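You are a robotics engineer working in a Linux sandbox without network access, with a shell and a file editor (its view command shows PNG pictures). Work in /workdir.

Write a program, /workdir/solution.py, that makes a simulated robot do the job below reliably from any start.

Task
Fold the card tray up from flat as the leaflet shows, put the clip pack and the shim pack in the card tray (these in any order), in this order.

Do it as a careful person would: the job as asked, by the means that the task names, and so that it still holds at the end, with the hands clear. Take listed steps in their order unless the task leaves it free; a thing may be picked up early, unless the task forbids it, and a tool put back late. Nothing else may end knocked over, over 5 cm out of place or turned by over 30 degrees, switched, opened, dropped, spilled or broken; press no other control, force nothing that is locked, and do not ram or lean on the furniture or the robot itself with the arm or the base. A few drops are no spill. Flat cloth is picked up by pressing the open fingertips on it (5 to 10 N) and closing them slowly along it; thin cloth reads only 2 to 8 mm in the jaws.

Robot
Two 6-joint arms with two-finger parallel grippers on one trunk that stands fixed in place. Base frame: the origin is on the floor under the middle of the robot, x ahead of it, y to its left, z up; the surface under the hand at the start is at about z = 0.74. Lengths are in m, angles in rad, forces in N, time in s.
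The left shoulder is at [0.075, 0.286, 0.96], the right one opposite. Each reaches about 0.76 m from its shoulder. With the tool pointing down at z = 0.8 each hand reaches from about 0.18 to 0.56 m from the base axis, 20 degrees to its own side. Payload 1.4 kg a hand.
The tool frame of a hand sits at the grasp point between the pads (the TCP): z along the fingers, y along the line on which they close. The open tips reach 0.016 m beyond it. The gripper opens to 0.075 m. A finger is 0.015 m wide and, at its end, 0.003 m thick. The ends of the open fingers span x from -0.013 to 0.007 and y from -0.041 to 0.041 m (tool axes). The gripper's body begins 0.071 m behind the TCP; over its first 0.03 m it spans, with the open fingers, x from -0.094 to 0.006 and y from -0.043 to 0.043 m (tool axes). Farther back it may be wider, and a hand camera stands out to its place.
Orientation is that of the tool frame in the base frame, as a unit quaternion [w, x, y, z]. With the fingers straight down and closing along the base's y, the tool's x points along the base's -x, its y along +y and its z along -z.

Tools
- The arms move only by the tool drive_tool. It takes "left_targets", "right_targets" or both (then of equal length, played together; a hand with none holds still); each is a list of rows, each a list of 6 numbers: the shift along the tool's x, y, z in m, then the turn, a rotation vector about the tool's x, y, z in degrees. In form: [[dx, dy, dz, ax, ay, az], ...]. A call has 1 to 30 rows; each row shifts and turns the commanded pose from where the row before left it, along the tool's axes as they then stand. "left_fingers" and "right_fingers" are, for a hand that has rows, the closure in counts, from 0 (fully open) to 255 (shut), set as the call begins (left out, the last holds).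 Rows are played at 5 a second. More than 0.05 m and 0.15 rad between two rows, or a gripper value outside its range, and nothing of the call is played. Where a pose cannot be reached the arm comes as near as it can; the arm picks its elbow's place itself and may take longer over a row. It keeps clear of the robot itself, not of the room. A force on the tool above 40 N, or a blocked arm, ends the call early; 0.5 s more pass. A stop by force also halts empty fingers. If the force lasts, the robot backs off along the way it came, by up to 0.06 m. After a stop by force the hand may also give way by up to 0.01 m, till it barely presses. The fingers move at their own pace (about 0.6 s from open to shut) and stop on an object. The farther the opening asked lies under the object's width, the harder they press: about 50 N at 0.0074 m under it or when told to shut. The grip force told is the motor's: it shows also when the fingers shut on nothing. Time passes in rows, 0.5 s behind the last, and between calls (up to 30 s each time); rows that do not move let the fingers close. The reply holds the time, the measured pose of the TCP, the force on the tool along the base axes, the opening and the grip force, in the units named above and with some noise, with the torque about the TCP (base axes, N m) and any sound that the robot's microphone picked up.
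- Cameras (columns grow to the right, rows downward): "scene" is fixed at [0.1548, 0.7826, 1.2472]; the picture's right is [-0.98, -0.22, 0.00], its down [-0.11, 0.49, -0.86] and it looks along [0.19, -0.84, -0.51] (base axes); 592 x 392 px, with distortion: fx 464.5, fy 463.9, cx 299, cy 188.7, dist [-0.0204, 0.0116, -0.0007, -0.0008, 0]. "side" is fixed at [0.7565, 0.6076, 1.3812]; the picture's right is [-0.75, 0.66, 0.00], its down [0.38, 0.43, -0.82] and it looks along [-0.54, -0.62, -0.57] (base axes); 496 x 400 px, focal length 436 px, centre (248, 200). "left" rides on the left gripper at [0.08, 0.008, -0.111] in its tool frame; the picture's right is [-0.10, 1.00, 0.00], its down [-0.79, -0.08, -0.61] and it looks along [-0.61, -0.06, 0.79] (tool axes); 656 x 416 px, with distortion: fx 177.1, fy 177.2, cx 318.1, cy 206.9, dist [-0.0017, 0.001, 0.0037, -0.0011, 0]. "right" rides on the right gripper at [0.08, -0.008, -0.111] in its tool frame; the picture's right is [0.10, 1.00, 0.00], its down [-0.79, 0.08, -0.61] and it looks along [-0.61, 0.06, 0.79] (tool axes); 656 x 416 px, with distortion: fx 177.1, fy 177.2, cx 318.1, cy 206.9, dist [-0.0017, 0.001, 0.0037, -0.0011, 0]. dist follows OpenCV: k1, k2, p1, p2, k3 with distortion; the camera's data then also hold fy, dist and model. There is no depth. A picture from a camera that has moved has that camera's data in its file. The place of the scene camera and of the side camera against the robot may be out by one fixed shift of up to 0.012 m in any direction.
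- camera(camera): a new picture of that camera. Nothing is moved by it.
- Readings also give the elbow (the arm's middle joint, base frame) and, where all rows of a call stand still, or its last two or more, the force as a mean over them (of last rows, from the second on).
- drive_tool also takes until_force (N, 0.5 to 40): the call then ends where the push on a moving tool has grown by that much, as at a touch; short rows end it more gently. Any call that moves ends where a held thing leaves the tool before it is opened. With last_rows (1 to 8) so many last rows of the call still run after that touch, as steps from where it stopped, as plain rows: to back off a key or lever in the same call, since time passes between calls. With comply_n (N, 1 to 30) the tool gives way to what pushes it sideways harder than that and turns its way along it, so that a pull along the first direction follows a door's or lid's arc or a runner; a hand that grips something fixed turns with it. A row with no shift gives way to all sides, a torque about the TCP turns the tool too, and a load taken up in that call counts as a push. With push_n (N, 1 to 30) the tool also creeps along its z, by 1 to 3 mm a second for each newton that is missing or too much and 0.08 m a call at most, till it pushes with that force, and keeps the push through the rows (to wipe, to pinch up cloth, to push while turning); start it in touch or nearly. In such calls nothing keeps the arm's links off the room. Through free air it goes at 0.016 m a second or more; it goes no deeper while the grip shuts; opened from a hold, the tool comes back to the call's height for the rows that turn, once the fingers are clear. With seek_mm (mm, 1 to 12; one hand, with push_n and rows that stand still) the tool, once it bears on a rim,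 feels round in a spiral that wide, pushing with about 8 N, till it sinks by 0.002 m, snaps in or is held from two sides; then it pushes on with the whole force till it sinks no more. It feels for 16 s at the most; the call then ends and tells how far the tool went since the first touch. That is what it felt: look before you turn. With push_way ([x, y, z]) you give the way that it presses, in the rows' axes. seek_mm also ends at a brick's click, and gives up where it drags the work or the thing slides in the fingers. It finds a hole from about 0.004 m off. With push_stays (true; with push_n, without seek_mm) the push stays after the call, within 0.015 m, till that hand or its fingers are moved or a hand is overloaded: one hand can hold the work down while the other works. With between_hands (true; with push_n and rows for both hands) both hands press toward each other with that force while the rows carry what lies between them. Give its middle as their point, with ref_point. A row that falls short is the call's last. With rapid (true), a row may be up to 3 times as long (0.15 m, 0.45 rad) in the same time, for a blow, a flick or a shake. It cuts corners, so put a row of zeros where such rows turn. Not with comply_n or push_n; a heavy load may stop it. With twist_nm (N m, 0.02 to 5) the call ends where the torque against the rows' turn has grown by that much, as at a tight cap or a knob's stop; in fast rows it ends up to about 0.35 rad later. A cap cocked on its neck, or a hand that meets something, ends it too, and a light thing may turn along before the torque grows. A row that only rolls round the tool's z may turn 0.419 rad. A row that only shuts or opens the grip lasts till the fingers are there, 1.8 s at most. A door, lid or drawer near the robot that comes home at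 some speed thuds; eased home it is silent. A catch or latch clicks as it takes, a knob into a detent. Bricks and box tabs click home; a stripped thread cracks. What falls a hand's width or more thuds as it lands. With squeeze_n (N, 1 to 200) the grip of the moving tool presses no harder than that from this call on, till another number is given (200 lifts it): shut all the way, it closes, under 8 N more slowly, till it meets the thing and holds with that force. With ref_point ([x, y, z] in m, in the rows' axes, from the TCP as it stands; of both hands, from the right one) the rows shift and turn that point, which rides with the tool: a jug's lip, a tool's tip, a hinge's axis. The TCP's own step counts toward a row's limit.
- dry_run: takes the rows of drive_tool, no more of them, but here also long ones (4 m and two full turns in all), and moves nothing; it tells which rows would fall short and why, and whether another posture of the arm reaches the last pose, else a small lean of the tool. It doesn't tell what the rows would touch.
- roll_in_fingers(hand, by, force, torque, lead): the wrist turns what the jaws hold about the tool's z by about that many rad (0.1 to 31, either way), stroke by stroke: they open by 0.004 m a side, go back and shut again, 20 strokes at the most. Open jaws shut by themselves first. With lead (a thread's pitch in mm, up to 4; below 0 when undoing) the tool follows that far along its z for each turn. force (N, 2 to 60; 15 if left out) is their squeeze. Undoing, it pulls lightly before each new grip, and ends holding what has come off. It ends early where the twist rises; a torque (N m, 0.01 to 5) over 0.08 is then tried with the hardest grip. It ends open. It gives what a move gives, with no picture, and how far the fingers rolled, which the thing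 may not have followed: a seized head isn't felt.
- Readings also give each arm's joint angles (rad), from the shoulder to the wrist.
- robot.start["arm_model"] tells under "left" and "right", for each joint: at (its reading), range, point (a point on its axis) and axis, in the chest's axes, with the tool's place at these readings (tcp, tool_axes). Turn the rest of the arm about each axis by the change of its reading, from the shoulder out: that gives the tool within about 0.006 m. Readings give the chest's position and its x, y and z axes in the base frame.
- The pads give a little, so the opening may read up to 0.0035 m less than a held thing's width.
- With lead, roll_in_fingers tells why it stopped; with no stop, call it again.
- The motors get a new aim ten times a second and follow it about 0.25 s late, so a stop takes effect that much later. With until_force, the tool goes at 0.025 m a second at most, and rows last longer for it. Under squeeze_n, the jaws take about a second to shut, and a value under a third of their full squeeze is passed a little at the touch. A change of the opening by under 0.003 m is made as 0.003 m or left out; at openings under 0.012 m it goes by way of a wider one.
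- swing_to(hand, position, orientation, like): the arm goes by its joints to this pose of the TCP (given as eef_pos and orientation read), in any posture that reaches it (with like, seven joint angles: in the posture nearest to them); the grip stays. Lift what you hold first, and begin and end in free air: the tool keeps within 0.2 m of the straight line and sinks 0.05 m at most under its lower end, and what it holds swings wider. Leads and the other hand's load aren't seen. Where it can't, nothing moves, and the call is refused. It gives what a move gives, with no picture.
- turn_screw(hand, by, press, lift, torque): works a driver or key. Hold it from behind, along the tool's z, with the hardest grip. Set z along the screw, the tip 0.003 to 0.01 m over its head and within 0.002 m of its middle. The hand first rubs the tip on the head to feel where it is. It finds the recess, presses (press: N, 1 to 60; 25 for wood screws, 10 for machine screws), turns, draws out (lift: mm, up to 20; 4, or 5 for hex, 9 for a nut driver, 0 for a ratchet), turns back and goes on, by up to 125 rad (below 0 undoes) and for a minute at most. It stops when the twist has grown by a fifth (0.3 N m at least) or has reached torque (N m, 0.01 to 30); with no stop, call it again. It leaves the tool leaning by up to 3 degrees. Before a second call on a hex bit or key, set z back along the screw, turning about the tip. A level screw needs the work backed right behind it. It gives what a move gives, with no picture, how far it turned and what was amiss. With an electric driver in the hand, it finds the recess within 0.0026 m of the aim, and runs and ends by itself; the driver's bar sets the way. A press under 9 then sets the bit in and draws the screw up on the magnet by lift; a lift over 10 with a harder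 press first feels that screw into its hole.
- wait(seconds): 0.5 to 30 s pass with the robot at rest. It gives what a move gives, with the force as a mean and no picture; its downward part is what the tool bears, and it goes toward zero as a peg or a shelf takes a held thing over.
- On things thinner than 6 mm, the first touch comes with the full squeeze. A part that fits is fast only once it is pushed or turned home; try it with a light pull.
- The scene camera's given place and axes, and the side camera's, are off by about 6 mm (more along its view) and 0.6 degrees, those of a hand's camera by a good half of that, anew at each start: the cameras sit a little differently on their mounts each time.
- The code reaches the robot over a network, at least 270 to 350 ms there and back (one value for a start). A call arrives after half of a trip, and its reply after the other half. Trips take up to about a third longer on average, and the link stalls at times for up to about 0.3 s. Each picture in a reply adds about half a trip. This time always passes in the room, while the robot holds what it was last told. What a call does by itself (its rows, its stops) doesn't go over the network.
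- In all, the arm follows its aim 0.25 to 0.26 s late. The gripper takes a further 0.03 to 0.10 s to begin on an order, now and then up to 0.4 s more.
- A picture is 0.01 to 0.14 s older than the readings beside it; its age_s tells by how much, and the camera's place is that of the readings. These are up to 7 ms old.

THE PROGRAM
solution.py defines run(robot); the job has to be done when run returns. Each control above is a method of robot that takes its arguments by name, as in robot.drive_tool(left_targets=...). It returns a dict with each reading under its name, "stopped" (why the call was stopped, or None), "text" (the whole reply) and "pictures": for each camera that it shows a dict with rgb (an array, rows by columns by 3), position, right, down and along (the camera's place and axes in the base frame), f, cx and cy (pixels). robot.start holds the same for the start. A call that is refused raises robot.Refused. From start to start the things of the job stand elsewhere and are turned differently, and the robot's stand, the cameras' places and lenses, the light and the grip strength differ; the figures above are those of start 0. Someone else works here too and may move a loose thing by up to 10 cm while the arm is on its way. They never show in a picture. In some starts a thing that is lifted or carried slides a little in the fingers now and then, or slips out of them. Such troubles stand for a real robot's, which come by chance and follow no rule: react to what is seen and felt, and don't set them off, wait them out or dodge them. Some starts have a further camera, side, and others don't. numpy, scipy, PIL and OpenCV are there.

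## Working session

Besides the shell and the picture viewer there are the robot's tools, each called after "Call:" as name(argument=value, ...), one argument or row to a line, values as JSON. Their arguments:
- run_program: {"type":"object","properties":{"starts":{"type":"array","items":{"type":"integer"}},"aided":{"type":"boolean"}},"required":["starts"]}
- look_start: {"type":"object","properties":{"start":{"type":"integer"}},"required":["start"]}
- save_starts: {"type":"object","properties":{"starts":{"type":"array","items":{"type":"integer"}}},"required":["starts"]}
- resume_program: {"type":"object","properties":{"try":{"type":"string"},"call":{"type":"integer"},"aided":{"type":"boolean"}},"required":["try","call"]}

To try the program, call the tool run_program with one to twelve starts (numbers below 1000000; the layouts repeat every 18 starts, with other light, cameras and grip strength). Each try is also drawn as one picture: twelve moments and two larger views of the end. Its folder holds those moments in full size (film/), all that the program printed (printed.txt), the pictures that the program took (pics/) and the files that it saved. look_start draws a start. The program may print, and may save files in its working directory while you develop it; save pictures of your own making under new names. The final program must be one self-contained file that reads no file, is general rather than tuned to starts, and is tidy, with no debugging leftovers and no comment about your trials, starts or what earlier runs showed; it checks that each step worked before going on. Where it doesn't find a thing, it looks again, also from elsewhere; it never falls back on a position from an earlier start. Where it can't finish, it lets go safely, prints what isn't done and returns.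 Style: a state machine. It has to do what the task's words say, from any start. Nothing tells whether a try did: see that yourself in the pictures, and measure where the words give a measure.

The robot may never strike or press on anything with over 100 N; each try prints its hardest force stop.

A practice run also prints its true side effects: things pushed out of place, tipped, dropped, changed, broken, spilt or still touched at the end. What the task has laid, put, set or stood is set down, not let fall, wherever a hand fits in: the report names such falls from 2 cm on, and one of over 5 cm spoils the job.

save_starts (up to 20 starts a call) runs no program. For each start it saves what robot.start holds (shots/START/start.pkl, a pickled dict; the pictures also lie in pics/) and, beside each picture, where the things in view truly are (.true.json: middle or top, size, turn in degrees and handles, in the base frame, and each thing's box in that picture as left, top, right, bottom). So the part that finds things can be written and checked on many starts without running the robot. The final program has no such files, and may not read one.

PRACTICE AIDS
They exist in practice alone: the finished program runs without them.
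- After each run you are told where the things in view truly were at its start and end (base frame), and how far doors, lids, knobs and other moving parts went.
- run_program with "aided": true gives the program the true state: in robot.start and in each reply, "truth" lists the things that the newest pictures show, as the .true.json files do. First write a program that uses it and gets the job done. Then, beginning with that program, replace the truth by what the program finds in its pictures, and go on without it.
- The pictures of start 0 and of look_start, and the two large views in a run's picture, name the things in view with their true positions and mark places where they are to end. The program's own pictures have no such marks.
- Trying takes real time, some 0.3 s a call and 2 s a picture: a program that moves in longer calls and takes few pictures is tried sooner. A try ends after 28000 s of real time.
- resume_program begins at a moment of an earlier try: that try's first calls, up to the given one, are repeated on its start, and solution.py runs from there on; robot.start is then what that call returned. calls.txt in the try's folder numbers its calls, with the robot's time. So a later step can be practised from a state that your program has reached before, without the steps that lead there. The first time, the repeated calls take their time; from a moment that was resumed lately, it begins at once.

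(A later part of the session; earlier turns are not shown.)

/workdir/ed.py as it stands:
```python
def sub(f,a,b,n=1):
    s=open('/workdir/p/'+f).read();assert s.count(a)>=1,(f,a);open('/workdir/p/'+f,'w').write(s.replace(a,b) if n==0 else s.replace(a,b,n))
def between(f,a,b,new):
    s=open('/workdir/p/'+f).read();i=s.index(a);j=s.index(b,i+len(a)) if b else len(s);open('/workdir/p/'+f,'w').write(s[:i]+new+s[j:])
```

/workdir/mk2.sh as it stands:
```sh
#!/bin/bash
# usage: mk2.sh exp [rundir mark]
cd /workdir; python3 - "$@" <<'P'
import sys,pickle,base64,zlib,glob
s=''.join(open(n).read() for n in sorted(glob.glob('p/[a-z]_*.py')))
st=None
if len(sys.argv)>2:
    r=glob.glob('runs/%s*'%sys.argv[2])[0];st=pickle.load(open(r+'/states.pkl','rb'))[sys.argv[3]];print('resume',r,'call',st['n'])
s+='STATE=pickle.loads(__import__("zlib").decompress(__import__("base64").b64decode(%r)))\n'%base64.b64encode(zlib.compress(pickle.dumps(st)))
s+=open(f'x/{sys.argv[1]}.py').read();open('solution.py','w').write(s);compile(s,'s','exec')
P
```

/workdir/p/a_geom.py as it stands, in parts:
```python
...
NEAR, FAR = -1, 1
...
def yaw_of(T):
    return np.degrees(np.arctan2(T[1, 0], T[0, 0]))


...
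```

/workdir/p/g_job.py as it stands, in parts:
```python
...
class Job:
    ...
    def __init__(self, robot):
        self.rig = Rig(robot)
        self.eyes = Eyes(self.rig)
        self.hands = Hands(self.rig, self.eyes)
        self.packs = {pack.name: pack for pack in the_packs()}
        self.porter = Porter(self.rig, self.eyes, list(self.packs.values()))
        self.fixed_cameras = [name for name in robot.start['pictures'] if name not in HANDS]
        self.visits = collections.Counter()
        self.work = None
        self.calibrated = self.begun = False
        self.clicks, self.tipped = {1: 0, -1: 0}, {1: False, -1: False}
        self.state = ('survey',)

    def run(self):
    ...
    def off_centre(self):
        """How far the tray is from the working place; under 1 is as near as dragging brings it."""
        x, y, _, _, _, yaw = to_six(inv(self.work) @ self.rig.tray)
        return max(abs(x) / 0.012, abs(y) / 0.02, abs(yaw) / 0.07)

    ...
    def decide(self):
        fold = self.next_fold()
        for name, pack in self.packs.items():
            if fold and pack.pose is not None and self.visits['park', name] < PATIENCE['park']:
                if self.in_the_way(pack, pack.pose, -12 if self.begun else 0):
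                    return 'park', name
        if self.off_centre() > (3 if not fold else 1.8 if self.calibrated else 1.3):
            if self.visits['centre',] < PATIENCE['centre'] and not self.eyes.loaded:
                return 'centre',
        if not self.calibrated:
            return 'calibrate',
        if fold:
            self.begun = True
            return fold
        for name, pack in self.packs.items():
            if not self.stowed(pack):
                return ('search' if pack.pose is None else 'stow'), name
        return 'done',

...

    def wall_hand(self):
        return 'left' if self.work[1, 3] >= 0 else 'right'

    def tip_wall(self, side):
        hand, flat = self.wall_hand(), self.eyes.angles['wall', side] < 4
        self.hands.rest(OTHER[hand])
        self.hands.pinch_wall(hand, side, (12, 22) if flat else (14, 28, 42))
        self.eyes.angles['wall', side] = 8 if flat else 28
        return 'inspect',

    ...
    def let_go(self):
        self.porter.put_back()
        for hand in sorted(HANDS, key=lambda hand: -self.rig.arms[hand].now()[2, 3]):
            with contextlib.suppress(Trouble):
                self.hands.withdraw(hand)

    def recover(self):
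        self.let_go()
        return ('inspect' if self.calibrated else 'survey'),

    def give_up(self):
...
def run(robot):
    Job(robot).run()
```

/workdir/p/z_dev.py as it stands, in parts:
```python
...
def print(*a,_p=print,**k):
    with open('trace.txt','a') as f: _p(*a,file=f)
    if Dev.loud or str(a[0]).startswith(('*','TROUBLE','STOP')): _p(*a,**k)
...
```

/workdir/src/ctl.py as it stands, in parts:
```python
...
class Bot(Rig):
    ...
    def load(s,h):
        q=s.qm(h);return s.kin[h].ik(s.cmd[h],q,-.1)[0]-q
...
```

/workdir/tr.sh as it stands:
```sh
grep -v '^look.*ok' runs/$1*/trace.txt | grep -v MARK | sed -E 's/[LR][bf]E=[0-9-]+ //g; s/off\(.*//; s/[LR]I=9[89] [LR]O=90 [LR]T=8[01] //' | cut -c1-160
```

Call:
run_program(
  starts=[23,22,7,11,14,15],
  aided=true,
)

```text
start 23: the program ran to its end; ended at 736 s after 360 calls; force stops 0; side effects: none; picture: runs/075_start23/film.png
truly, at the start (base frame, m): card tray middle [0.267, 0.202, 0.741], turned -54.0 degrees; clip pack middle [0.105, 0.507, 0.753], turned -159.0 degrees; card tray inside top [0.27, 0.204, 0.743], turned -54.0 degrees; shim pack middle [0.394, -0.097, 0.751], turned -63.0 degrees; card tray right front ear middle [0.267, 0.036, 0.741], turned to 0.0 degrees (shut 90.0, open 0.0); card tray right outer wall middle [0.348, 0.088, 0.741], turned to 0.0 degrees (shut 90.0, open 0.0); card tray right wall top middle [0.369, 0.06, 0.741], turned to 0.0 degrees (shut 90.0, open 0.0); card tray right inner wall middle [0.389, 0.032, 0.741], turned to 0.0 degrees (shut 90.0, open 0.0); card tray front wall middle [0.187, 0.144, 0.741], turned to 0.0 degrees (shut 90.0, open 0.0); card tray right back ear middle [0.424, 0.149, 0.741], turned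 to 0.0 degrees (shut 90.0, open 0.0); card tray left inner wall middle [0.144, 0.372, 0.741], turned to 0.0 degrees (shut 90.0, open 0.0); card tray back wall middle [0.346, 0.259, 0.741], turned to 0.0 degrees (shut 90.0, open 0.0); card tray left wall top middle [0.164, 0.344, 0.741], turned to 0.0 degrees (shut 90.0, open 0.0); card tray left front ear middle [0.109, 0.255, 0.741], turned to 0.0 degrees (shut 90.0, open 0.0); card tray left back ear middle [0.266, 0.368, 0.741], turned to 0.0 degrees (shut 90.0, open 0.0); card tray left outer wall middle [0.185, 0.315, 0.741], turned to 0.0 degrees (shut 90.0, open 0.0)
truly, at the end (base frame, m): card tray middle [0.401, 0.058, 0.742], turned -77.0 degrees; clip pack middle [0.105, 0.507, 0.753], turned -159.0 degrees; card tray inside top [0.405, 0.058, 0.743], turned -77.0 degrees; shim pack middle [0.557, -0.287, 0.751], turned -90.0 degrees; card tray left inner wall middle [0.352, 0.261, 0.742], turned to -0.0 degrees (shut 90.0, open 0.0); card tray left wall top middle [0.36, 0.228, 0.742], turned to 0.1 degrees (shut 90.0, open 0.0); card tray left outer wall middle [0.368, 0.194, 0.741], turned to -0.0 degrees (shut 90.0, open 0.0); card tray left front ear middle [0.275, 0.166, 0.742], turned to 0.1 degrees (shut 90.0, open 0.0); card tray left back ear middle [0.464, 0.211, 0.742], turned to 0.0 degrees (shut 90.0, open 0.0); leaflet middle [0.468, 0.488, 0.873], turned -39.0 degrees; card tray right front ear middle [0.338, -0.096, 0.742], turned to 0.0 degrees (shut 90.0, open 0.0); card tray right inner wall middle [0.449, -0.146, 0.742], turned to -0.0 degrees (shut 90.0, open 0.0); card tray right wall top middle [0.441, -0.113, 0.742], turned to 0.1 degrees (shut 90.0, open 0.0); card tray right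 outer wall middle [0.433, -0.079, 0.741], turned to -0.0 degrees (shut 90.0, open 0.0); card tray front wall middle [0.305, 0.035, 0.742], turned to 0.0 degrees (shut 90.0, open 0.0); card tray back wall middle [0.496, 0.08, 0.742], turned to 0.0 degrees (shut 90.0, open 0.0)
truly, parts that move: card tray right front ear turns from 90 (shut) to 0 (open) degrees: 0 at the start, 0 to 0 on the way, 0 at the end; card tray right outer wall turns from 90 (shut) to 0 (open) degrees: 0 at the start, 0 to 0 on the way, -0 at the end; card tray right wall top turns from 90 (shut) to 0 (open) degrees: 0 at the start, 0 to 0.1 on the way, 0.1 at the end; card tray right inner wall turns from 90 (shut) to 0 (open) degrees: 0 at the start, 0 to 0 on the way, -0 at the end; card tray front wall turns from 90 (shut) to 0 (open) degrees: 0 at the start, 0 to 0 on the way, 0 at the end; card tray right back ear turns from 90 (shut) to 0 (open) degrees: 0 at the start, 0 to 0 on the way, 0 at the end; card tray left inner wall turns from 90 (shut) to 0 (open) degrees: 0 at the start, 0 to 0 on the way, -0 at the end; card tray back wall turns from 90 (shut) to 0 (open) degrees: 0 at the start, 0 to 0 on the way, 0 at the end
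TROUBLE tip wall: out of reach
TROUBLE tip wall: out of reach
TROUBLE tip wall: out of reach
TROUBLE tip wall: out of reach
TROUBLE tip wall: out of reach
TROUBLE tip wall: out of reach
TROUBLE tip wall: out of reach
TROUBLE tip wall: out of reach
TROUBLE tip wall: out of reach
* Not done: the tray is not folded; the clip pack is not in the tray; the shim pack is not in the tray.

start 22: the program ran to its end; ended at 1464 s after 676 calls; force stops 1, the hardest at 40 N; side effects: none; picture: runs/075_start22/film.png
truly, at the start (base frame, m): card tray middle [0.325, -0.054, 0.741], turned -68.0 degrees; clip pack middle [0.509, 0.183, 0.753], turned 165.0 degrees; card tray inside top [0.328, -0.053, 0.743], turned -68.0 degrees; shim pack middle [0.42, -0.408, 0.751], turned 172.0 degrees; card tray right front ear middle [0.286, -0.216, 0.741], turned to 0.0 degrees (shut 90.0, open 0.0); card tray right outer wall middle [0.378, -0.184, 0.741], turned to 0.0 degrees (shut 90.0, open 0.0); card tray right wall top middle [0.391, -0.216, 0.741], turned to 0.0 degrees (shut 90.0, open 0.0); card tray right inner wall middle [0.404, -0.248, 0.741], turned to 0.0 degrees (shut 90.0, open 0.0); card tray front wall middle [0.234, -0.091, 0.741], turned to 0.0 degrees (shut 90.0, open 0.0); card tray right back ear middle [0.465, -0.142, 0.741], turned to 0.0 degrees (shut 90.0, open 0.0); card tray left outer wall middle [0.271, 0.075, 0.741], turned to 0.0 degrees (shut 90.0, open 0.0); card tray left wall top middle [0.258, 0.108, 0.741], turned to 0.0 degrees (shut 90.0, open 0.0); card tray left front ear middle [0.184, 0.034, 0.741], turned to 0.0 degrees (shut 90.0, open 0.0); card tray left inner wall middle [0.245, 0.139, 0.741], turned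 to 0.0 degrees (shut 90.0, open 0.0); card tray left back ear middle [0.363, 0.107, 0.741], turned to 0.0 degrees (shut 90.0, open 0.0); card tray back wall middle [0.415, -0.017, 0.741], turned to 0.0 degrees (shut 90.0, open 0.0)
truly, at the end (base frame, m): card tray middle [0.391, -0.017, 0.741], turned -95.0 degrees; clip pack middle [0.382, 0.031, 0.756], turned 86.0 degrees; card tray inside top [0.395, -0.018, 0.743], turned -95.0 degrees; shim pack middle [0.375, -0.059, 0.754], turned 85.0 degrees; card tray right wall top middle [0.383, -0.122, 0.805], turned to 80.9 degrees (shut 90.0, open 0.0); card tray right front ear middle [0.347, -0.119, 0.771], turned to 89.6 degrees (shut 90.0, open 0.0); card tray right outer wall middle [0.382, -0.125, 0.773], turned to 89.6 degrees (shut 90.0, open 0.0); card tray right inner wall middle [0.383, -0.118, 0.774], turned to 98.4 degrees (shut 90.0, open 0.0); card tray right back ear middle [0.419, -0.125, 0.771], turned to 89.6 degrees (shut 90.0, open 0.0); card tray left wall top middle [0.4, 0.088, 0.805], turned to 80.8 degrees (shut 90.0, open 0.0); card tray left front ear middle [0.364, 0.09, 0.771], turned to 89.6 degrees (shut 90.0, open 0.0); card tray left outer wall middle [0.4, 0.091, 0.773], turned to 89.6 degrees (shut 90.0, open 0.0); card tray left inner wall middle [0.399, 0.084, 0.774], turned to 98.5 degrees (shut 90.0, open 0.0); card tray left back ear middle [0.436, 0.085, 0.771], turned to 89.6 degrees (shut 90.0, open 0.0); card tray front wall middle [0.325, -0.012, 0.773], turned to 90.7 degrees (shut 90.0, open 0.0); card tray back wall middle [0.457, -0.023, 0.773], turned to 90.3 degrees (shut 90.0, open 0.0)
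truly, parts that move: card tray right front ear turns from 90 (shut) to 0 (open) degrees: 0 at the start, -9.8 to 145.4 on the way, 89.6 at the end; card tray right outer wall turns from 90 (shut) to 0 (open) degrees: 0 at the start, -0.1 to 90.4 on the way, 89.6 at the end; card tray right wall top turns from 90 (shut) to 0 (open) degrees: 0 at the start, -0.1 to 99.4 on the way, 80.9 at the end; card tray right inner wall turns from 90 (shut) to 0 (open) degrees: 0 at the start, -0.2 to 110.8 on the way, 98.4 at the end; card tray front wall turns from 90 (shut) to 0 (open) degrees: 0 at the start, 0 to 139.6 on the way, 90.7 at the end; card tray right back ear turns from 90 (shut) to 0 (open) degrees: 0 at the start, -4.9 to 147.3 on the way, 89.6 at the end; card tray left outer wall turns from 90 (shut) to 0 (open) degrees: 0 at the start, -0.1 to 95 on the way, 89.6 at the end; card tray left wall top turns from 90 (shut) to 0 (open) degrees: 0 at the start, 0 to 98 on the way, 80.8 at the end
STOP 272 stopped in row 7 (left hand): the force on the tool passed its limit at 40 N (the readings are from after the 
TROUBLE raise wall: stopped in row 7 (left hand): the force on the tool passed its limit at 40 N (the readings are from after the stop); the commanded pose is now the measured one
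* The tray is folded and both packs are in it.

start 7: the program ran to its end; ended at 1365 s after 612 calls; force stops 0; side effects: none; picture: runs/075_start7/film.png
truly, at the start (base frame, m): card tray middle [0.414, -0.106, 0.741], turned -90.0 degrees; clip pack middle [0.531, 0.148, 0.753], turned -6.0 degrees; card tray inside top [0.418, -0.106, 0.743], turned -90.0 degrees; shim pack middle [0.594, -0.284, 0.751], turned -131.0 degrees; card tray right inner wall middle [0.414, -0.315, 0.741], turned to 0.0 degrees (shut 90.0, open 0.0); card tray right front ear middle [0.317, -0.241, 0.741], turned to 0.0 degrees (shut 90.0, open 0.0); card tray right wall top middle [0.414, -0.281, 0.741], turned to 0.0 degrees (shut 90.0, open 0.0); card tray right outer wall middle [0.414, -0.246, 0.741], turned to 0.0 degrees (shut 90.0, open 0.0); card tray left inner wall middle [0.414, 0.103, 0.741], turned to 0.0 degrees (shut 90.0, open 0.0)
truly, at the end (base frame, m): card tray middle [0.406, -0.028, 0.741], turned -87.0 degrees; clip pack middle [0.393, 0.016, 0.756], turned 92.0 degrees; card tray inside top [0.41, -0.028, 0.743], turned -87.0 degrees; shim pack middle [0.393, -0.069, 0.754], turned -87.0 degrees; card tray right wall top middle [0.411, -0.133, 0.805], turned to 80.4 degrees (shut 90.0, open 0.0); card tray right front ear middle [0.374, -0.134, 0.771], turned to 89.6 degrees (shut 90.0, open 0.0); card tray right outer wall middle [0.411, -0.136, 0.773], turned to 89.6 degrees (shut 90.0, open 0.0); card tray right inner wall middle [0.41, -0.129, 0.775], turned to 98.9 degrees (shut 90.0, open 0.0); card tray left wall top middle [0.401, 0.077, 0.805], turned to 81.1 degrees (shut 90.0, open 0.0); card tray right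 back ear middle [0.447, -0.131, 0.772], turned to 89.6 degrees (shut 90.0, open 0.0); card tray left front ear middle [0.365, 0.076, 0.771], turned to 89.6 degrees (shut 90.0, open 0.0); card tray left outer wall middle [0.401, 0.081, 0.773], turned to 89.6 degrees (shut 90.0, open 0.0); card tray left inner wall middle [0.401, 0.074, 0.774], turned to 98.2 degrees (shut 90.0, open 0.0); card tray left back ear middle [0.438, 0.079, 0.772], turned to 89.6 degrees (shut 90.0, open 0.0); card tray front wall middle [0.34, -0.031, 0.773], turned to 90.7 degrees (shut 90.0, open 0.0); card tray back wall middle [0.473, -0.025, 0.773], turned to 89.2 degrees (shut 90.0, open 0.0)
truly, parts that move: card tray right inner wall turns from 90 (shut) to 0 (open) degrees: 0 at the start, -0.1 to 109.2 on the way, 98.9 at the end; card tray right front ear turns from 90 (shut) to 0 (open) degrees: 0 at the start, -12.6 to 146.2 on the way, 89.6 at the end; card tray right wall top turns from 90 (shut) to 0 (open) degrees: 0 at the start, 0 to 99.5 on the way, 80.4 at the end; card tray right outer wall turns from 90 (shut) to 0 (open) degrees: 0 at the start, -0.1 to 90.4 on the way, 89.6 at the end; card tray left inner wall turns from 90 (shut) to 0 (open) degrees: 0 at the start, -0.2 to 110 on the way, 98.2 at the end; card tray front wall turns from 90 (shut) to 0 (open) degrees: 0 at the start, 0 to 140.9 on the way, 90.7 at the end; card tray left wall top turns from 90 (shut) to 0 (open) degrees: 0 at the start, 0 to 98.4 on the way, 81.1 at the end; card tray left front ear turns from 90 (shut) to 0 (open) degrees: 0 at the start, -12.6 to 151.1 on the way, 89.6 at the end
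* The tray is folded and both packs are in it.

start 11: the program ran to its end; ended at 1335 s after 611 calls; force stops 0; side effects: none; picture: runs/075_start11/film.png
truly, at the start (base frame, m): card tray middle [0.415, 0.143, 0.741], turned -83.0 degrees; clip pack middle [0.377, 0.558, 0.753], turned -97.0 degrees; card tray inside top [0.419, 0.143, 0.743], turned -83.0 degrees; shim pack middle [0.405, -0.214, 0.751], turned 140.0 degrees; card tray right front ear middle [0.336, -0.003, 0.741], turned to 0.0 degrees (shut 90.0, open 0.0); card tray left front ear middle [0.302, 0.264, 0.741], turned to 0.0 degrees (shut 90.0, open 0.0); card tray left inner wall middle [0.388, 0.35, 0.741], turned to 0.0 degrees (shut 90.0, open 0.0); card tray left wall top middle [0.393, 0.316, 0.741], turned to 0.0 degrees (shut 90.0, open 0.0); card tray left outer wall middle [0.397, 0.282, 0.741], turned to 0.0 degrees (shut 90.0, open 0.0); card tray right wall top middle [0.437, -0.031, 0.741], turned to 0.0 degrees (shut 90.0, open 0.0); card tray right outer wall middle [0.433, 0.004, 0.741], turned to 0.0 degrees (shut 90.0, open 0.0); card tray right inner wall middle [0.441, -0.065, 0.741], turned to 0.0 degrees (shut 90.0, open 0.0); card tray front wall middle [0.317, 0.13, 0.741], turned to 0.0 degrees (shut 90.0, open 0.0); card tray left back ear middle [0.494, 0.289, 0.741], turned to 0.0 degrees (shut 90.0, open 0.0); card tray right back ear middle [0.528, 0.021, 0.741], turned to 0.0 degrees (shut 90.0, open 0.0); card tray back wall middle [0.512, 0.155, 0.741], turned to 0.0 degrees (shut 90.0, open 0.0)
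truly, at the end (base frame, m): card tray middle [0.408, 0.068, 0.741], turned -89.0 degrees; clip pack middle [0.4, 0.107, 0.756], turned -90.0 degrees; card tray inside top [0.412, 0.068, 0.743], turned -89.0 degrees; shim pack middle [0.391, 0.024, 0.754], turned 91.0 degrees; card tray left wall top middle [0.406, 0.173, 0.805], turned to 80.1 degrees (shut 90.0, open 0.0); card tray left front ear middle [0.37, 0.172, 0.771], turned to 89.6 degrees (shut 90.0, open 0.0); card tray left outer wall middle [0.406, 0.176, 0.773], turned to 89.6 degrees (shut 90.0, open 0.0); card tray left inner wall middle [0.406, 0.169, 0.775], turned to 99.2 degrees (shut 90.0, open 0.0); card tray left back ear middle [0.443, 0.173, 0.772], turned to 89.6 degrees (shut 90.0, open 0.0); card tray front wall middle [0.342, 0.067, 0.773], turned to 90.7 degrees (shut 90.0, open 0.0); card tray right wall top middle [0.409, -0.038, 0.805], turned to 80.1 degrees (shut 90.0, open 0.0); card tray right front ear middle [0.373, -0.038, 0.771], turned to 89.6 degrees (shut 90.0, open 0.0); card tray right outer wall middle [0.409, -0.041, 0.773], turned to 89.6 degrees (shut 90.0, open 0.0); card tray right inner wall middle [0.409, -0.034, 0.775], turned to 99.1 degrees (shut 90.0, open 0.0); card tray back wall middle [0.474, 0.069, 0.773], turned to 89.6 degrees (shut 90.0, open 0.0); card tray right back ear middle [0.446, -0.037, 0.772], turned to 89.6 degrees (shut 90.0, open 0.0)
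truly, parts that move: card tray right front ear turns from 90 (shut) to 0 (open) degrees: 0 at the start, -1.4 to 146.6 on the way, 89.6 at the end; card tray left front ear turns from 90 (shut) to 0 (open) degrees: 0 at the start, -1.4 to 144.5 on the way, 89.6 at the end; card tray left inner wall turns from 90 (shut) to 0 (open) degrees: 0 at the start, -0.2 to 105.8 on the way, 99.2 at the end; card tray left wall top turns from 90 (shut) to 0 (open) degrees: 0 at the start, 0 to 95.4 on the way, 80.1 at the end; card tray left outer wall turns from 90 (shut) to 0 (open) degrees: 0 at the start, -0.1 to 97.5 on the way, 89.6 at the end; card tray right wall top turns from 90 (shut) to 0 (open) degrees: 0 at the start, 0 to 99.5 on the way, 80.1 at the end; card tray right outer wall turns from 90 (shut) to 0 (open) degrees: 0 at the start, -0.1 to 90.4 on the way, 89.6 at the end; card tray right inner wall turns from 90 (shut) to 0 (open) degrees: 0 at the start, -0.1 to 109.5 on the way, 99.1 at the end
* The tray is folded and both packs are in it.

start 14: the program ran to its end; ended at 1223 s after 554 calls; force stops 0; side effects: none; picture: runs/075_start14/film.png
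truly, at the start (base frame, m): card tray middle [0.499, -0.015, 0.741], turned -68.0 degrees; clip pack middle [0.506, 0.34, 0.753], turned -123.0 degrees; card tray inside top [0.502, -0.014, 0.743], turned -68.0 degrees; shim pack middle [0.623, -0.396, 0.751], turned 97.0 degrees; card tray left front ear middle [0.359, 0.074, 0.741], turned to 0.0 degrees (shut 90.0, open 0.0); card tray left wall top middle [0.434, 0.147, 0.741], turned to 0.0 degrees (shut 90.0, open 0.0); card tray left inner wall middle [0.421, 0.179, 0.741], turned to 0.0 degrees (shut 90.0, open 0.0); card tray left outer wall middle [0.447, 0.115, 0.741], turned to 0.0 degrees (shut 90.0, open 0.0); card tray front wall middle [0.408, -0.052, 0.741], turned to 0.0 degrees (shut 90.0, open 0.0); card tray left back ear middle [0.539, 0.146, 0.741], turned to 0.0 degrees (shut 90.0, open 0.0); card tray back wall middle [0.59, 0.021, 0.741], turned to 0.0 degrees (shut 90.0, open 0.0); card tray right front ear middle [0.459, -0.177, 0.741], turned to 0.0 degrees (shut 90.0, open 0.0); card tray right outer wall middle [0.551, -0.146, 0.741], turned to 0.0 degrees (shut 90.0, open 0.0); card tray right wall top middle [0.564, -0.178, 0.741], turned to 0.0 degrees (shut 90.0, open 0.0); card tray right back ear middle [0.639, -0.105, 0.741], turned to 0.0 degrees (shut 90.0, open 0.0)
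truly, at the end (base frame, m): card tray middle [0.425, -0.033, 0.741], turned -90.0 degrees; clip pack middle [0.415, 0.008, 0.756], turned -90.0 degrees; card tray inside top [0.429, -0.033, 0.743], turned -90.0 degrees; shim pack middle [0.413, -0.077, 0.754], turned 91.0 degrees; card tray right wall top middle [0.426, -0.139, 0.805], turned to 81.1 degrees (shut 90.0, open 0.0); card tray right front ear middle [0.389, -0.139, 0.771], turned to 89.6 degrees (shut 90.0, open 0.0); card tray right outer wall middle [0.426, -0.142, 0.773], turned to 89.6 degrees (shut 90.0, open 0.0); card tray right inner wall middle [0.426, -0.135, 0.774], turned to 98.2 degrees (shut 90.0, open 0.0); card tray right back ear middle [0.462, -0.138, 0.771], turned to 89.6 degrees (shut 90.0, open 0.0); card tray left wall top middle [0.424, 0.072, 0.805], turned to 81.2 degrees (shut 90.0, open 0.0); card tray left front ear middle [0.388, 0.071, 0.771], turned to 89.6 degrees (shut 90.0, open 0.0); card tray left outer wall middle [0.424, 0.075, 0.773], turned to 89.6 degrees (shut 90.0, open 0.0); card tray left inner wall middle [0.424, 0.068, 0.774], turned to 98.1 degrees (shut 90.0, open 0.0); card tray front wall middle [0.359, -0.034, 0.773], turned to 90.5 degrees (shut 90.0, open 0.0); card tray left back ear middle [0.46, 0.072, 0.771], turned to 89.6 degrees (shut 90.0, open 0.0); card tray back wall middle [0.491, -0.033, 0.773], turned to 90.5 degrees (shut 90.0, open 0.0)
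truly, parts that move: card tray left front ear turns from 90 (shut) to 0 (open) degrees: 0 at the start, -12.6 to 150.8 on the way, 89.6 at the end; card tray left wall top turns from 90 (shut) to 0 (open) degrees: 0 at the start, 0 to 98.3 on the way, 81.2 at the end; card tray left inner wall turns from 90 (shut) to 0 (open) degrees: 0 at the start, -0.1 to 112.1 on the way, 98.1 at the end; card tray left outer wall turns from 90 (shut) to 0 (open) degrees: 0 at the start, -0.1 to 94.5 on the way, 89.6 at the end; card tray front wall turns from 90 (shut) to 0 (open) degrees: 0 at the start, 0 to 140.9 on the way, 90.5 at the end; card tray left back ear turns from 90 (shut) to 0 (open) degrees: 0 at the start, -17.1 to 143.7 on the way, 89.6 at the end; card tray back wall turns from 90 (shut) to 0 (open) degrees: 0 at the start, 0 to 142.7 on the way, 90.5 at the end; card tray right front ear turns from 90 (shut) to 0 (open) degrees: 0 at the start, -12.6 to 149.7 on the way, 89.6 at the end
* The tray is folded and both packs are in it.

start 15: the program ran to its end; ended at 1432 s after 650 calls; force stops 1, the hardest at 40 N; side effects: none; picture: runs/075_start15/film.png
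truly, at the start (base frame, m): card tray middle [0.412, -0.13, 0.741], turned 75.0 degrees; clip pack middle [0.502, 0.314, 0.753], turned -31.0 degrees; card tray inside top [0.408, -0.129, 0.743], turned 75.0 degrees; shim pack middle [0.545, -0.347, 0.751], turned 153.0 degrees; card tray left inner wall middle [0.358, -0.333, 0.741], turned to 0.0 degrees (shut 90.0, open 0.0); card tray left wall top middle [0.366, -0.299, 0.741], turned to 0.0 degrees (shut 90.0, open 0.0); card tray left outer wall middle [0.375, -0.266, 0.741], turned to 0.0 degrees (shut 90.0, open 0.0); card tray left back ear middle [0.283, -0.236, 0.741], turned to 0.0 degrees (shut 90.0, open 0.0); card tray left front ear middle [0.47, -0.286, 0.741], turned to 0.0 degrees (shut 90.0, open 0.0); card tray right inner wall middle [0.466, 0.072, 0.741], turned to 0.0 degrees (shut 90.0, open 0.0)
truly, at the end (base frame, m): card tray middle [0.407, -0.027, 0.741], turned 85.0 degrees; clip pack middle [0.399, 0.016, 0.756], turned -96.0 degrees; card tray inside top [0.403, -0.027, 0.743], turned 85.0 degrees; shim pack middle [0.392, -0.068, 0.754], turned 85.0 degrees; card tray left wall top middle [0.397, -0.132, 0.805], turned to 80.0 degrees (shut 90.0, open 0.0); card tray left back ear middle [0.361, -0.128, 0.771], turned to 89.6 degrees (shut 90.0, open 0.0); card tray left outer wall middle [0.396, -0.135, 0.773], turned to 89.6 degrees (shut 90.0, open 0.0); card tray left inner wall middle [0.397, -0.128, 0.775], turned to 99.2 degrees (shut 90.0, open 0.0); card tray right wall top middle [0.417, 0.078, 0.805], turned to 81.0 degrees (shut 90.0, open 0.0); card tray left front ear middle [0.434, -0.135, 0.772], turned to 89.6 degrees (shut 90.0, open 0.0); card tray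 right outer wall middle [0.417, 0.081, 0.773], turned to 89.6 degrees (shut 90.0, open 0.0); card tray right inner wall middle [0.416, 0.074, 0.774], turned to 98.3 degrees (shut 90.0, open 0.0); card tray back wall middle [0.341, -0.021, 0.773], turned to 90.7 degrees (shut 90.0, open 0.0); card tray front wall middle [0.473, -0.033, 0.773], turned to 89.2 degrees (shut 90.0, open 0.0)
truly, parts that move: card tray left inner wall turns from 90 (shut) to 0 (open) degrees: 0 at the start, -0.3 to 109.5 on the way, 99.2 at the end; card tray left wall top turns from 90 (shut) to 0 (open) degrees: 0 at the start, 0 to 99.4 on the way, 80 at the end; card tray left outer wall turns from 90 (shut) to 0 (open) degrees: 0 at the start, -0.1 to 90.4 on the way, 89.6 at the end; card tray left back ear turns from 90 (shut) to 0 (open) degrees: 0 at the start, -27.9 to 144.6 on the way, 89.6 at the end; card tray left front ear turns from 90 (shut) to 0 (open) degrees: 0 at the start, -3.6 to 141.7 on the way, 89.6 at the end; card tray right inner wall turns from 90 (shut) to 0 (open) degrees: 0 at the start, -0.3 to 108.4 on the way, 98.3 at the end; card tray back wall turns from 90 (shut) to 0 (open) degrees: 0 at the start, 0 to 147 on the way, 90.7 at the end; card tray right back ear turns from 90 (shut) to 0 (open) degrees: 0 at the start, -27.9 to 149.2 on the way, 89.6 at the end
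STOP 266 stopped in row 5 (left hand): the force on the tool passed its limit at 40 N (the readings are from after the 
TROUBLE raise wall: stopped in row 5 (left hand): the force on the tool passed its limit at 40 N (the readings are from after the stop); the commanded pose is now the measured one
* The tray is folded and both packs are in it.
```

```bash
cd /workdir; for r in 075_start22 075_start15; do echo == $r; bash tr.sh $r | grep -B16 -A8 '^STOP' | cut -c1-120; done; bash tr.sh 075_start23 | head -n 32 | cut -c1-150
```

```text
== 075_start22
M 205 W 81 0 E 0 0 0 0 L 0 0 0 R 0 0 0 <- T W 80 0 E -1 -1 0 0 L 0 0 0 R 0 0 0 tray(390 -23 7) 
pinch 215 r p(95 -67 -7) e(-2 -1 -5) F(1 1 27) w63.3 | f=80 tray(391 -23 7) 
lift12 216 r p(96 -66 4) e(1 -0 -3) F(2 -1 19) w59.7 | b=15 f=80 tray(391 -23 7) 
lift22 217 r p(91 -68 6) e(-4 -2 -5) F(3 1 19) w59.1 | b=24 f=80 tray(391 -23 7) 
M 229 W 81 6 E 0 0 0 2 L 0 0 0 R 0 0 0 <- T W 80 7 E -1 -1 0 0 L 0 0 0 R 0 0 0 tray(388 -23 6) 
pinch 240 r p(95 -66 -7) e(-2 0 -5) F(-2 -0 27) w63.3 | b=7 f=80 tray(390 -23 6) 
lift14 241 r p(94 -66 3) e(-0 -0 -4) F(2 0 20) w59.7 | b=24 f=80 tray(390 -23 6) 
lift28 242 r p(90 -68 9) e(-4 -2 -5) F(3 0 18) w58.5 | b=37 f=80 tray(390 -23 6) 
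lift42 243 r p(87 -67 16) e(-2 -1 -3) F(3 -1 15) w58.5 | b=52 f=80 tray(390 -23 6) 
M 255 W 81 26 E 0 0 0 0 L 0 0 0 R 0 0 0 <- T W 80 27 E -1 -1 0 0 L 0 0 0 R 0 0 0 tray(386 -23 5) 
beside 266 r p(102 -60 3) e(-2 -2 0) F(-2 -1 2) w74.7 | b=27 f=80 tray(386 -23 5) 
up26 267 r p(82 -61 1) e(-4 -3 -1) F(9 1 -1) w75.0 | b=28 f=80 tray(386 -24 5) 
up35 268 r p(76 -62 10) e(-4 -3 -1) F(8 1 -3) w75.0 | b=37 f=80 tray(386 -24 5) 
up50 269 r p(66 -62 23) e(-4 -3 -2) F(9 1 -3) w75.0 | b=51 f=80 tray(386 -24 5) 
up70 270 r p(63 -62 30) e(0 -3 -0) F(8 0 -3) w58.2 | b=66 f=80 tray(386 -24 5) 
up90 271 r p(48 -61 35) e(-6 -3 0) F(7 1 0) w40.5 | b=92 f=80 tray(386 -24 5) 
STOP 272 stopped in row 7 (left hand): the force on the tool passed its limit at 40 N (the readings are from after the 
TROUBLE raise wall: stopped in row 7 (left hand): the force on the tool passed its limit at 40 N (the readings are from 
M 288 W 80 68 E 0 0 0 0 L 0 0 0 R 0 0 0 <- T W 80 67 E -1 -1 -1 -1 L 0 0 0 R 0 0 0 tray(341 -12 -8) 
M 310 W 80 66 E 0 0 0 0 L 0 0 0 R 0 0 0 <- T W 79 66 E -1 -1 -1 -1 L 0 0 0 R 0 0 0 tray(385 -17 -3) 
beside 322 r p(83 -59 37) e(1 -1 1) F(0 -1 2) w60.6 | b=66 f=79 tray(385 -17 -3) 
up66 323 r p(49 -64 27) e(-14 -6 -9) F(6 2 -1) w60.9 | b=78 f=79 tray(385 -17 -3) 
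up90 324 r p(43 -64 23) e(-12 -5 -9) F(7 2 -1) w39.9 | b=100 f=79 tray(385 -17 -3) 
up115 325 r p(11 -70 21) e(-17 -11 -17) F(8 1 -1) w40.2 | b=122 f=79 tray(375 -20 -9) 
up150 326 r p(4 -69 19) e(-4 -10 -5) F(1 -3 11) w40.2 | b=136 f=79 tray(374 -20 -9) 
== 075_start15
up150 164 r p(-0 -52 31) e(8 7 7) F(0 0 11) w40.3 | b=146 tray(412 -52 -1) 
M 179 W 89 0 E 0 0 0 0 L 0 0 0 R 0 0 0 <- T W 87 0 E -12 -12 0 0 L 0 0 0 R 0 0 0 tray(412 -52 -1) 
pinch 189 r p(99 -66 -6) e(2 0 -4) F(-1 1 26) w59.2 | b=87 tray(413 -52 0) 
lift12 190 r p(96 -67 2) e(-0 -1 -4) F(3 1 21) w59.2 | b=87 f=14 tray(413 -52 0) 
lift22 191 r p(92 -68 7) e(-2 -2 -4) F(5 0 17) w59.2 | b=87 f=23 tray(413 -52 0) 
M 203 W 91 3 E 0 0 1 0 L 0 0 0 R 0 0 0 <- T W 86 4 E -12 -12 0 0 L 0 0 0 R 0 0 0 tray(395 -49 -3) 
pinch 214 r p(97 -68 -6) e(0 -2 -4) F(-1 1 27) w59.2 | b=86 f=4 tray(395 -49 -3) 
lift12 215 r p(95 -69 3) e(-2 -3 -3) F(2 -0 20) w59.2 | b=86 f=16 tray(395 -49 -3) 
lift22 216 r p(91 -71 7) e(-3 -5 -4) F(4 -0 18) w59.2 | b=86 f=25 tray(395 -49 -3) 
M 228 W 92 6 E 0 0 0 1 L 0 0 0 R 0 0 0 <- T W 86 8 E -12 -12 0 0 L 0 0 0 R 0 0 0 tray(391 -48 -5) 
pinch 239 r p(98 -66 -6) e(1 0 -4) F(-0 2 25) w59.2 | b=86 f=8 tray(393 -49 -5) 
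lift14 240 r p(96 -68 3) e(-1 -2 -4) F(4 0 20) w59.2 | b=86 f=24 tray(393 -49 -5) 
lift28 241 r p(92 -68 11) e(-1 -2 -3) F(3 -0 18) w58.6 | b=86 f=37 tray(393 -49 -5) 
lift42 242 r p(88 -69 17) e(-1 -3 -3) F(-2 -1 20) w58.6 | b=86 f=52 tray(393 -49 -5) 
M 254 W 91 26 E 0 1 1 2 L 0 0 0 R 0 0 0 <- T W 86 27 E -12 -12 0 0 L 0 0 0 R 0 0 0 tray(392 -48 -5) 
beside 265 r p(104 -59 6) e(0 -0 3) F(-1 -1 1) w75.0 | b=86 f=27 tray(392 -48 -5) 
STOP 266 stopped in row 5 (left hand): the force on the tool passed its limit at 40 N (the readings are from after the 
TROUBLE raise wall: stopped in row 5 (left hand): the force on the tool passed its limit at 40 N (the readings are from 
M 282 W 92 26 E 0 0 1 2 L 0 0 0 R 0 0 0 <- T W 86 27 E -12 -12 0 0 L 0 0 0 R 0 0 0 tray(393 -44 -5) 
beside 294 r p(105 -57 7) e(2 1 5) F(-1 0 2) w75.0 | b=86 f=27 tray(393 -44 -5) 
up26 295 r p(81 -63 0) e(-4 -5 -2) F(7 1 -1) w75.0 | b=86 f=28 tray(393 -44 -5) 
up35 296 r p(76 -63 8) e(-5 -5 -3) F(7 0 -3) w75.0 | b=86 f=36 tray(393 -44 -5) 
up50 297 r p(68 -63 24) e(-3 -5 -2) F(7 2 -3) w75.0 | b=86 f=49 tray(393 -44 -5) 
up70 298 r p(64 -67 29) e(1 -8 -1) F(8 -1 -4) w58.3 | b=86 f=58 tray(389 -45 -8) 
up90 299 r p(51 -65 35) e(-3 -7 0) F(7 0 -1) w40.6 | b=86 f=80 tray(388 -45 -8) 
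look r 11 FAILED q0.02 a1.00 s5 tip (-0 -0 -0) tray(267 202 36) 
look r 14 FAILED q0.84 a1.00 s5 tip (0 0 0) tray(267 202 36) 
clip pack m34 (83 515 740 112) T(105 507 740 -69 0) 14 |  tray(267 202 36) 
shim pack m19 (365 -110 733 24) T(394 -97 740 27 0) 14 |  tray(267 202 36) 
see shim pack m9 (395 -91 734 30) T(394 -97 740 27 0) 17 r p(-93 -315 86) e(0 1 1) F(-4 0 1) w75.0 |  tray(267 202 36) 
see shim pack m9 (396 -92 738 29) T(394 -97 740 27 0) 19 r p(-58 -319 40) e(-0 1 0) F(-4 1 1) w75.0 |  tray(267 202 36) 
grip (396 -92 738 29) T(394 -97 740 27 0) 23 r p(-58 -320 -2) e(0 1 -0) F(-2 1 4) w54.6 |  tray(267 202 36) 
carried (396 -92 738 29) T(557 -287 822 0 1) 26 r p(-44 -571 86) e(-4 3 -4) F(-7 6 -2) w54.3 |  tray(267 202 36) 
low (396 -92 738 29) T(554 -287 744 0 1) 28 r p(-45 -571 8) e(-5 3 -4) F(0 -1 -1) w54.3 |  tray(267 202 36) 
down (396 -92 738 29) T(555 -287 740 0 1) 29 r p(-44 -571 3) e(-4 3 -3) F(-1 1 1) w54.3 |  tray(267 202 36) 
down (396 -92 738 29) T(557 -287 740 0 0) 30 r p(-42 -572 3) e(-2 2 2) F(-2 2 2) w54.3 |  tray(267 202 36) 
open (396 -92 738 29) T(557 -287 740 0 0) 31 r p(-41 -574 3) e(-1 0 2) F(-0 -0 1) w68.3 |  tray(267 202 36) 
M 98 W 0 0 E 0 0 0 0 L 0 0 0 R 0 0 0 <- T W 0 0 E 0 0 0 0 L 0 0 0 R 0 0 0 tray(395 70 16) 
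  ! 108 left hand out of reach, approached as far as the arm can: row 5 (row 5: the arm would meet the robot's body; short by 0.008 m and 0.017 rad)
TROUBLE tip wall: out of reach
M 124 W 0 0 E 0 0 0 0 L 0 0 0 R 0 0 0 <- T W 0 0 E 0 0 0 0 L 0 0 0 R 0 0 0 tray(391 74 16) 
  ! 134 left hand out of reach, approached as far as the arm can: row 5 (row 5: the arm would meet the robot's body; short by 0.012 m and 0.035 rad)
TROUBLE tip wall: out of reach
M 150 W 0 0 E 0 0 0 0 L 0 0 0 R 0 0 0 <- T W 0 0 E 0 0 0 0 L 0 0 0 R 0 0 0 tray(388 77 16) 
  ! 160 left hand out of reach, approached as far as the arm can: row 4 (row 4: the arm would meet the robot's body; short by 0.009 m and 0.035 rad)
TROUBLE tip wall: out of reach
M 176 W 0 0 E 0 0 0 0 L 0 0 0 R 0 0 0 <- T W 0 0 E 0 0 0 0 L 0 0 0 R 0 0 0 tray(386 79 16) 
  ! 186 left hand out of reach, approached as far as the arm can: row 4 (row 4: the arm would meet the robot's body; short by 0.009 m and 0.035 rad)
TROUBLE tip wall: out of reach
M 202 W 0 0 E 0 0 0 0 L 0 0 0 R 0 0 0 <- T W 0 0 E 0 0 0 0 L 0 0 0 R 0 0 0 tray(385 80 16) 
  ! 212 left hand out of reach, approached as far as the arm can: row 3 (row 3: the arm would meet the robot's body; short by 0.003 m and 0.017 rad)
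TROUBLE tip wall: out of reach
M 228 W 0 0 E 0 0 0 0 L 0 0 0 R 0 0 0 <- T W 0 0 E 0 0 0 0 L 0 0 0 R 0 0 0 tray(384 81 16) 
  ! 238 left hand out of reach, approached as far as the arm can: row 3 (row 3: the arm would meet the robot's body; short by 0.005 m and 0.017 rad)
TROUBLE tip wall: out of reach
M 254 W 0 0 E 0 0 0 0 L 0 0 0 R 0 0 0 <- T W 0 0 E 0 0 0 0 L 0 0 0 R 0 0 0 tray(383 82 16) 
  ! 264 left hand out of reach, approached as far as the arm can: row 3 (row 3: the arm would meet the robot's body; short by 0.006 m and 0.017 rad)
```

```bash
cd /workdir; python3 - <<'P'
import pickle,numpy as np,glob
np.set_printoptions(precision=3,suppress=True,linewidth=200)
for r_,a,b in (('075_start22',259,273),('075_start15',257,267),('075_start15',287,301)):
  L=pickle.load(open(f'runs/{r_}/log.pkl','rb'))['log'];print(r_)
  for e in L:
    if e['kind']=='drive_tool' and (a<=e['n']<=b):
        r=e['r'];print(e['n'],np.array(r['left_eef_pos']),np.array(r['left_joint angles']),r['left_ft_force'],r['left_moment'],'|',np.array(r['right_eef_pos']),r['right_ft_force'],(r['stopped'] or '')[:20])
P
```

```text
075_start22
259 [0.347 0.038 0.761] [0.663 0.572 0.    2.056 0.164 1.562 0.712] [-0.2, 0.7, 2.3] [0.02, 0.06, -0.05] | [ 0.311 -0.307  0.922] [3.5, 0.6, -0.8] 
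260 [0.346 0.039 0.758] [0.663 0.581 0.    2.059 0.152 1.567 0.712] [-0.5, 1.9, 10.5] [0.04, 0.06, -0.05] | [ 0.311 -0.307  0.922] [2.9, 0.6, 0.7] 
261 [0.347 0.042 0.756] [0.658 0.585 0.    2.059 0.152 1.573 0.71 ] [-4.6, 2.5, 25.1] [-0.08, 0.09, -0.03] | [ 0.311 -0.307  0.922] [3.6, 0.1, -0.6] 
262 [0.347 0.042 0.756] [0.658 0.585 0.    2.059 0.152 1.573 0.71 ] [-4.3, 3.8, 26.1] [-0.08, 0.08, -0.03] | [ 0.5   -0.078  0.848] [-5.7, -2.8, 0.0] 
264 [0.347 0.042 0.756] [0.658 0.585 0.    2.059 0.152 1.573 0.71 ] [-3.7, 3.5, 25.3] [-0.07, 0.04, -0.02] | [ 0.5   -0.078  0.848] [-4.8, -2.1, -1.0] 
265 [0.348 0.042 0.756] [0.658 0.585 0.    2.059 0.152 1.573 0.71 ] [-4.2, 3.1, 25.7] [-0.08, 0.03, -0.03] | [ 0.493 -0.08   0.767] [1.6, -1.0, 0.4] 
266 [0.348 0.042 0.756] [0.658 0.585 0.    2.059 0.152 1.573 0.71 ] [-5.0, 2.9, 25.9] [-0.06, 0.03, 0.02] | [ 0.495 -0.078  0.761] [-1.9, -1.2, 2.0] 
267 [0.348 0.042 0.756] [0.658 0.585 0.    2.059 0.152 1.573 0.71 ] [-5.6, 2.5, 25.5] [-0.1, 0.04, -0.03] | [ 0.474 -0.081  0.76 ] [9.1, 2.2, -0.7] 
268 [0.348 0.042 0.756] [0.658 0.585 0.    2.059 0.152 1.573 0.71 ] [-6.3, 3.4, 26.0] [-0.09, 0.01, -0.03] | [ 0.469 -0.082  0.768] [8.3, 1.7, -3.0] 
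269 [0.348 0.042 0.756] [0.658 0.585 0.    2.059 0.152 1.573 0.71 ] [-5.3, 3.6, 25.4] [-0.09, 0.05, -0.04] | [ 0.46  -0.083  0.782] [8.5, 2.0, -2.8] 
270 [0.348 0.042 0.756] [0.658 0.585 0.    2.059 0.152 1.573 0.71 ] [-4.7, 2.9, 25.4] [-0.09, 0.08, -0.05] | [ 0.456 -0.083  0.789] [7.7, 1.0, -2.8] 
271 [0.348 0.042 0.756] [0.658 0.585 0.    2.059 0.152 1.573 0.71 ] [-4.4, 3.6, 25.4] [-0.11, 0.08, -0.02] | [ 0.439 -0.084  0.793] [7.3, 1.9, 0.5] 
272 [0.348 0.037 0.759] [0.661 0.579 0.    2.056 0.147 1.559 0.714] [-0.9, -0.8, 0.2] [-0.09, 0.01, -0.02] | [ 0.409 -0.089  0.785] [0.6, -0.6, 1.6] stopped in row 7 (le
273 [0.348 0.037 0.76 ] [0.661 0.579 0.    2.056 0.147 1.557 0.714] [-0.9, 0.5, 0.2] [-0.07, 0.02, 0.03] | [ 0.405 -0.092  0.784] [-0.9, -0.4, 0.9] 
075_start15
257 [ 0.356 -0.003  0.866] [0.702 0.353 0.    1.948 0.314 1.482 0.62 ] [4.2, -2.4, -1.3] [0.02, 0.07, -0.06] | [ 0.318 -0.315  0.92 ] [3.9, 0.1, 0.8] 
258 [ 0.354 -0.004  0.786] [0.71  0.538 0.    2.051 0.037 1.491 0.628] [0.9, 0.1, 2.3] [0.01, 0.08, -0.03] | [ 0.318 -0.315  0.92 ] [3.3, -0.9, 0.9] 
259 [ 0.349 -0.001  0.776] [0.712 0.555 0.    2.065 0.023 1.491 0.628] [-0.4, 0.7, 8.4] [0.08, 0.12, -0.04] | [ 0.318 -0.315  0.92 ] [2.9, -0.4, -0.1] 
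260 [0.348 0.002 0.771] [0.709 0.569 0.    2.061 0.03  1.489 0.628] [-4.1, 1.6, 19.9] [0.16, 0.27, -0.02] | [ 0.318 -0.315  0.92 ] [3.4, 0.5, 0.2] 
261 [0.348 0.002 0.771] [0.709 0.569 0.    2.061 0.03  1.489 0.628] [-3.3, 0.2, 20.6] [0.15, 0.3, -0.01] | [ 0.49  -0.122  0.847] [-6.9, -1.4, -0.2] 
263 [0.348 0.002 0.771] [0.709 0.569 0.    2.059 0.03  1.491 0.628] [-1.8, 0.1, 21.3] [0.14, 0.3, -0.01] | [ 0.489 -0.123  0.847] [-6.1, -1.6, -0.3] 
264 [0.348 0.001 0.771] [0.709 0.569 0.    2.059 0.03  1.491 0.628] [-3.2, 0.2, 20.9] [0.12, 0.25, 0.01] | [ 0.491 -0.122  0.772] [0.1, 0.2, 1.8] 
265 [0.348 0.001 0.771] [0.709 0.569 0.    2.059 0.031 1.491 0.628] [-3.7, -0.1, 21.2] [0.18, 0.28, -0.05] | [ 0.49  -0.123  0.764] [-0.8, -0.5, 0.9] 
266 [ 0.351 -0.002  0.778] [0.707 0.559 0.    2.046 0.045 1.484 0.627] [1.5, -0.8, 2.1] [0.07, 0.08, 0.02] | [ 0.471 -0.124  0.761] [-5.0, -0.4, -0.3] stopped in row 5 (le
267 [ 0.351 -0.002  0.778] [0.707 0.559 0.    2.046 0.044 1.482 0.627] [1.0, -0.9, 3.2] [0.08, 0.06, 0.04] | [ 0.471 -0.124  0.761] [-4.8, -1.4, 1.0] 
075_start15
287 [ 0.356 -0.001  0.785] [0.696 0.538 0.    2.056 0.03  1.477 0.604] [1.0, -0.3, 1.8] [0.04, 0.04, -0.06] | [ 0.317 -0.313  0.92 ] [3.0, -0.5, 0.3] 
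288 [0.353 0.002 0.776] [0.698 0.557 0.    2.061 0.024 1.482 0.606] [-0.5, 0.7, 7.6] [0.05, 0.13, -0.05] | [ 0.317 -0.313  0.92 ] [4.1, 0.5, -0.1] 
289 [0.352 0.005 0.771] [0.695 0.567 0.    2.063 0.023 1.48  0.606] [-1.5, -0.7, 19.2] [0.15, 0.31, -0.07] | [ 0.317 -0.313  0.92 ] [2.6, 0.6, 0.0] 
290 [0.352 0.005 0.771] [0.695 0.567 0.    2.063 0.023 1.48  0.606] [-2.2, 1.0, 20.0] [0.18, 0.34, -0.04] | [ 0.493 -0.12   0.847] [-6.0, -1.3, -0.5] 
292 [0.352 0.005 0.771] [0.695 0.567 0.    2.063 0.023 1.482 0.606] [-1.8, -0.4, 19.6] [0.16, 0.26, -0.03] | [ 0.493 -0.119  0.847] [-5.1, -1.3, -0.5] 
293 [0.352 0.005 0.771] [0.695 0.567 0.    2.063 0.023 1.482 0.606] [-1.3, -0.1, 19.9] [0.19, 0.27, -0.05] | [ 0.49  -0.119  0.771] [0.9, -0.2, 1.9] 
294 [0.352 0.005 0.771] [0.695 0.567 0.    2.063 0.023 1.482 0.606] [-1.8, -0.7, 21.0] [0.19, 0.26, -0.07] | [ 0.493 -0.119  0.766] [-0.7, 0.3, 2.5] 
295 [0.352 0.005 0.771] [0.695 0.567 0.    2.063 0.023 1.482 0.606] [-1.5, 0.0, 20.3] [0.16, 0.31, -0.05] | [ 0.468 -0.121  0.759] [7.5, 0.8, -0.8] 
296 [0.352 0.005 0.771] [0.695 0.567 0.    2.063 0.023 1.482 0.606] [-1.1, -0.7, 20.9] [0.17, 0.31, -0.07] | [ 0.463 -0.121  0.767] [7.0, 0.0, -2.7] 
297 [0.352 0.005 0.771] [0.695 0.567 0.    2.063 0.023 1.482 0.606] [-2.1, -0.4, 21.4] [0.2, 0.31, -0.05] | [ 0.455 -0.12   0.783] [7.4, 1.1, -2.8] 
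298 [0.351 0.005 0.771] [0.696 0.567 0.    2.063 0.026 1.477 0.606] [-2.6, -0.1, 21.2] [0.18, 0.26, -0.06] | [ 0.449 -0.122  0.788] [7.8, -1.2, -4.4] 
299 [0.35  0.005 0.771] [0.696 0.567 0.    2.063 0.028 1.477 0.606] [-1.6, 0.5, 19.9] [0.18, 0.34, -0.07] | [ 0.435 -0.12   0.793] [7.1, 0.0, -0.7] 
300 [0.35  0.005 0.771] [0.696 0.567 0.    2.063 0.03  1.478 0.606] [-2.7, -0.5, 21.8] [0.23, 0.24, -0.05] | [ 0.39  -0.117  0.781] [8.0, 1.9, 1.2] 
301 [0.35  0.005 0.771] [0.696 0.567 0.    2.063 0.03  1.478 0.606] [-0.8, 0.1, 20.8] [0.25, 0.3, -0.04] | [ 0.397 -0.117  0.776] [1.8, -1.1, 8.3] 
```

```bash
cd /workdir; python3 - <<'P'
from ed import *
between('g_job.py','    def wall_hand(self):','    def tip_wall(self','''    def wall_hand(self, side):
        """The hand that reaches the far wall best, or keeps farthest from the trunk at the near one."""
        lead = self.work[1, 3] if side == FAR else self.work[1, 3] - 0.012 * yaw_of(self.rig.tray)
        return 'left' if lead >= 0 else 'right'

''')
sub('g_job.py','self.wall_hand()','self.wall_hand(side)',0)
sub('g_job.py','''        if self.off_centre() > (3 if not fold else 1.8 if self.calibrated else 1.3):
''','''        if self.off_centre() > (3 if not fold else 1.8 if self.calibrated and not self.troubled else 1.3):
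''')
sub('g_job.py','''        if not self.calibrated:
            return 'calibrate',
''','''        self.troubled = False
        if not self.calibrated:
            return 'calibrate',
''')
sub('g_job.py','self.calibrated = self.begun = False','self.calibrated = self.begun = self.troubled = False')
sub('g_job.py','''    def recover(self):
        self.let_go()
''','''    def recover(self):
        self.let_go()
        self.troubled = True
''')
P
cat > x/all2.py <<'P'
def job(J):
    J.troubled=False
    J.run()
P
./mk2.sh all2 075_start23 tip_wall98
```

```text
resume runs/075_start23 call 98
```

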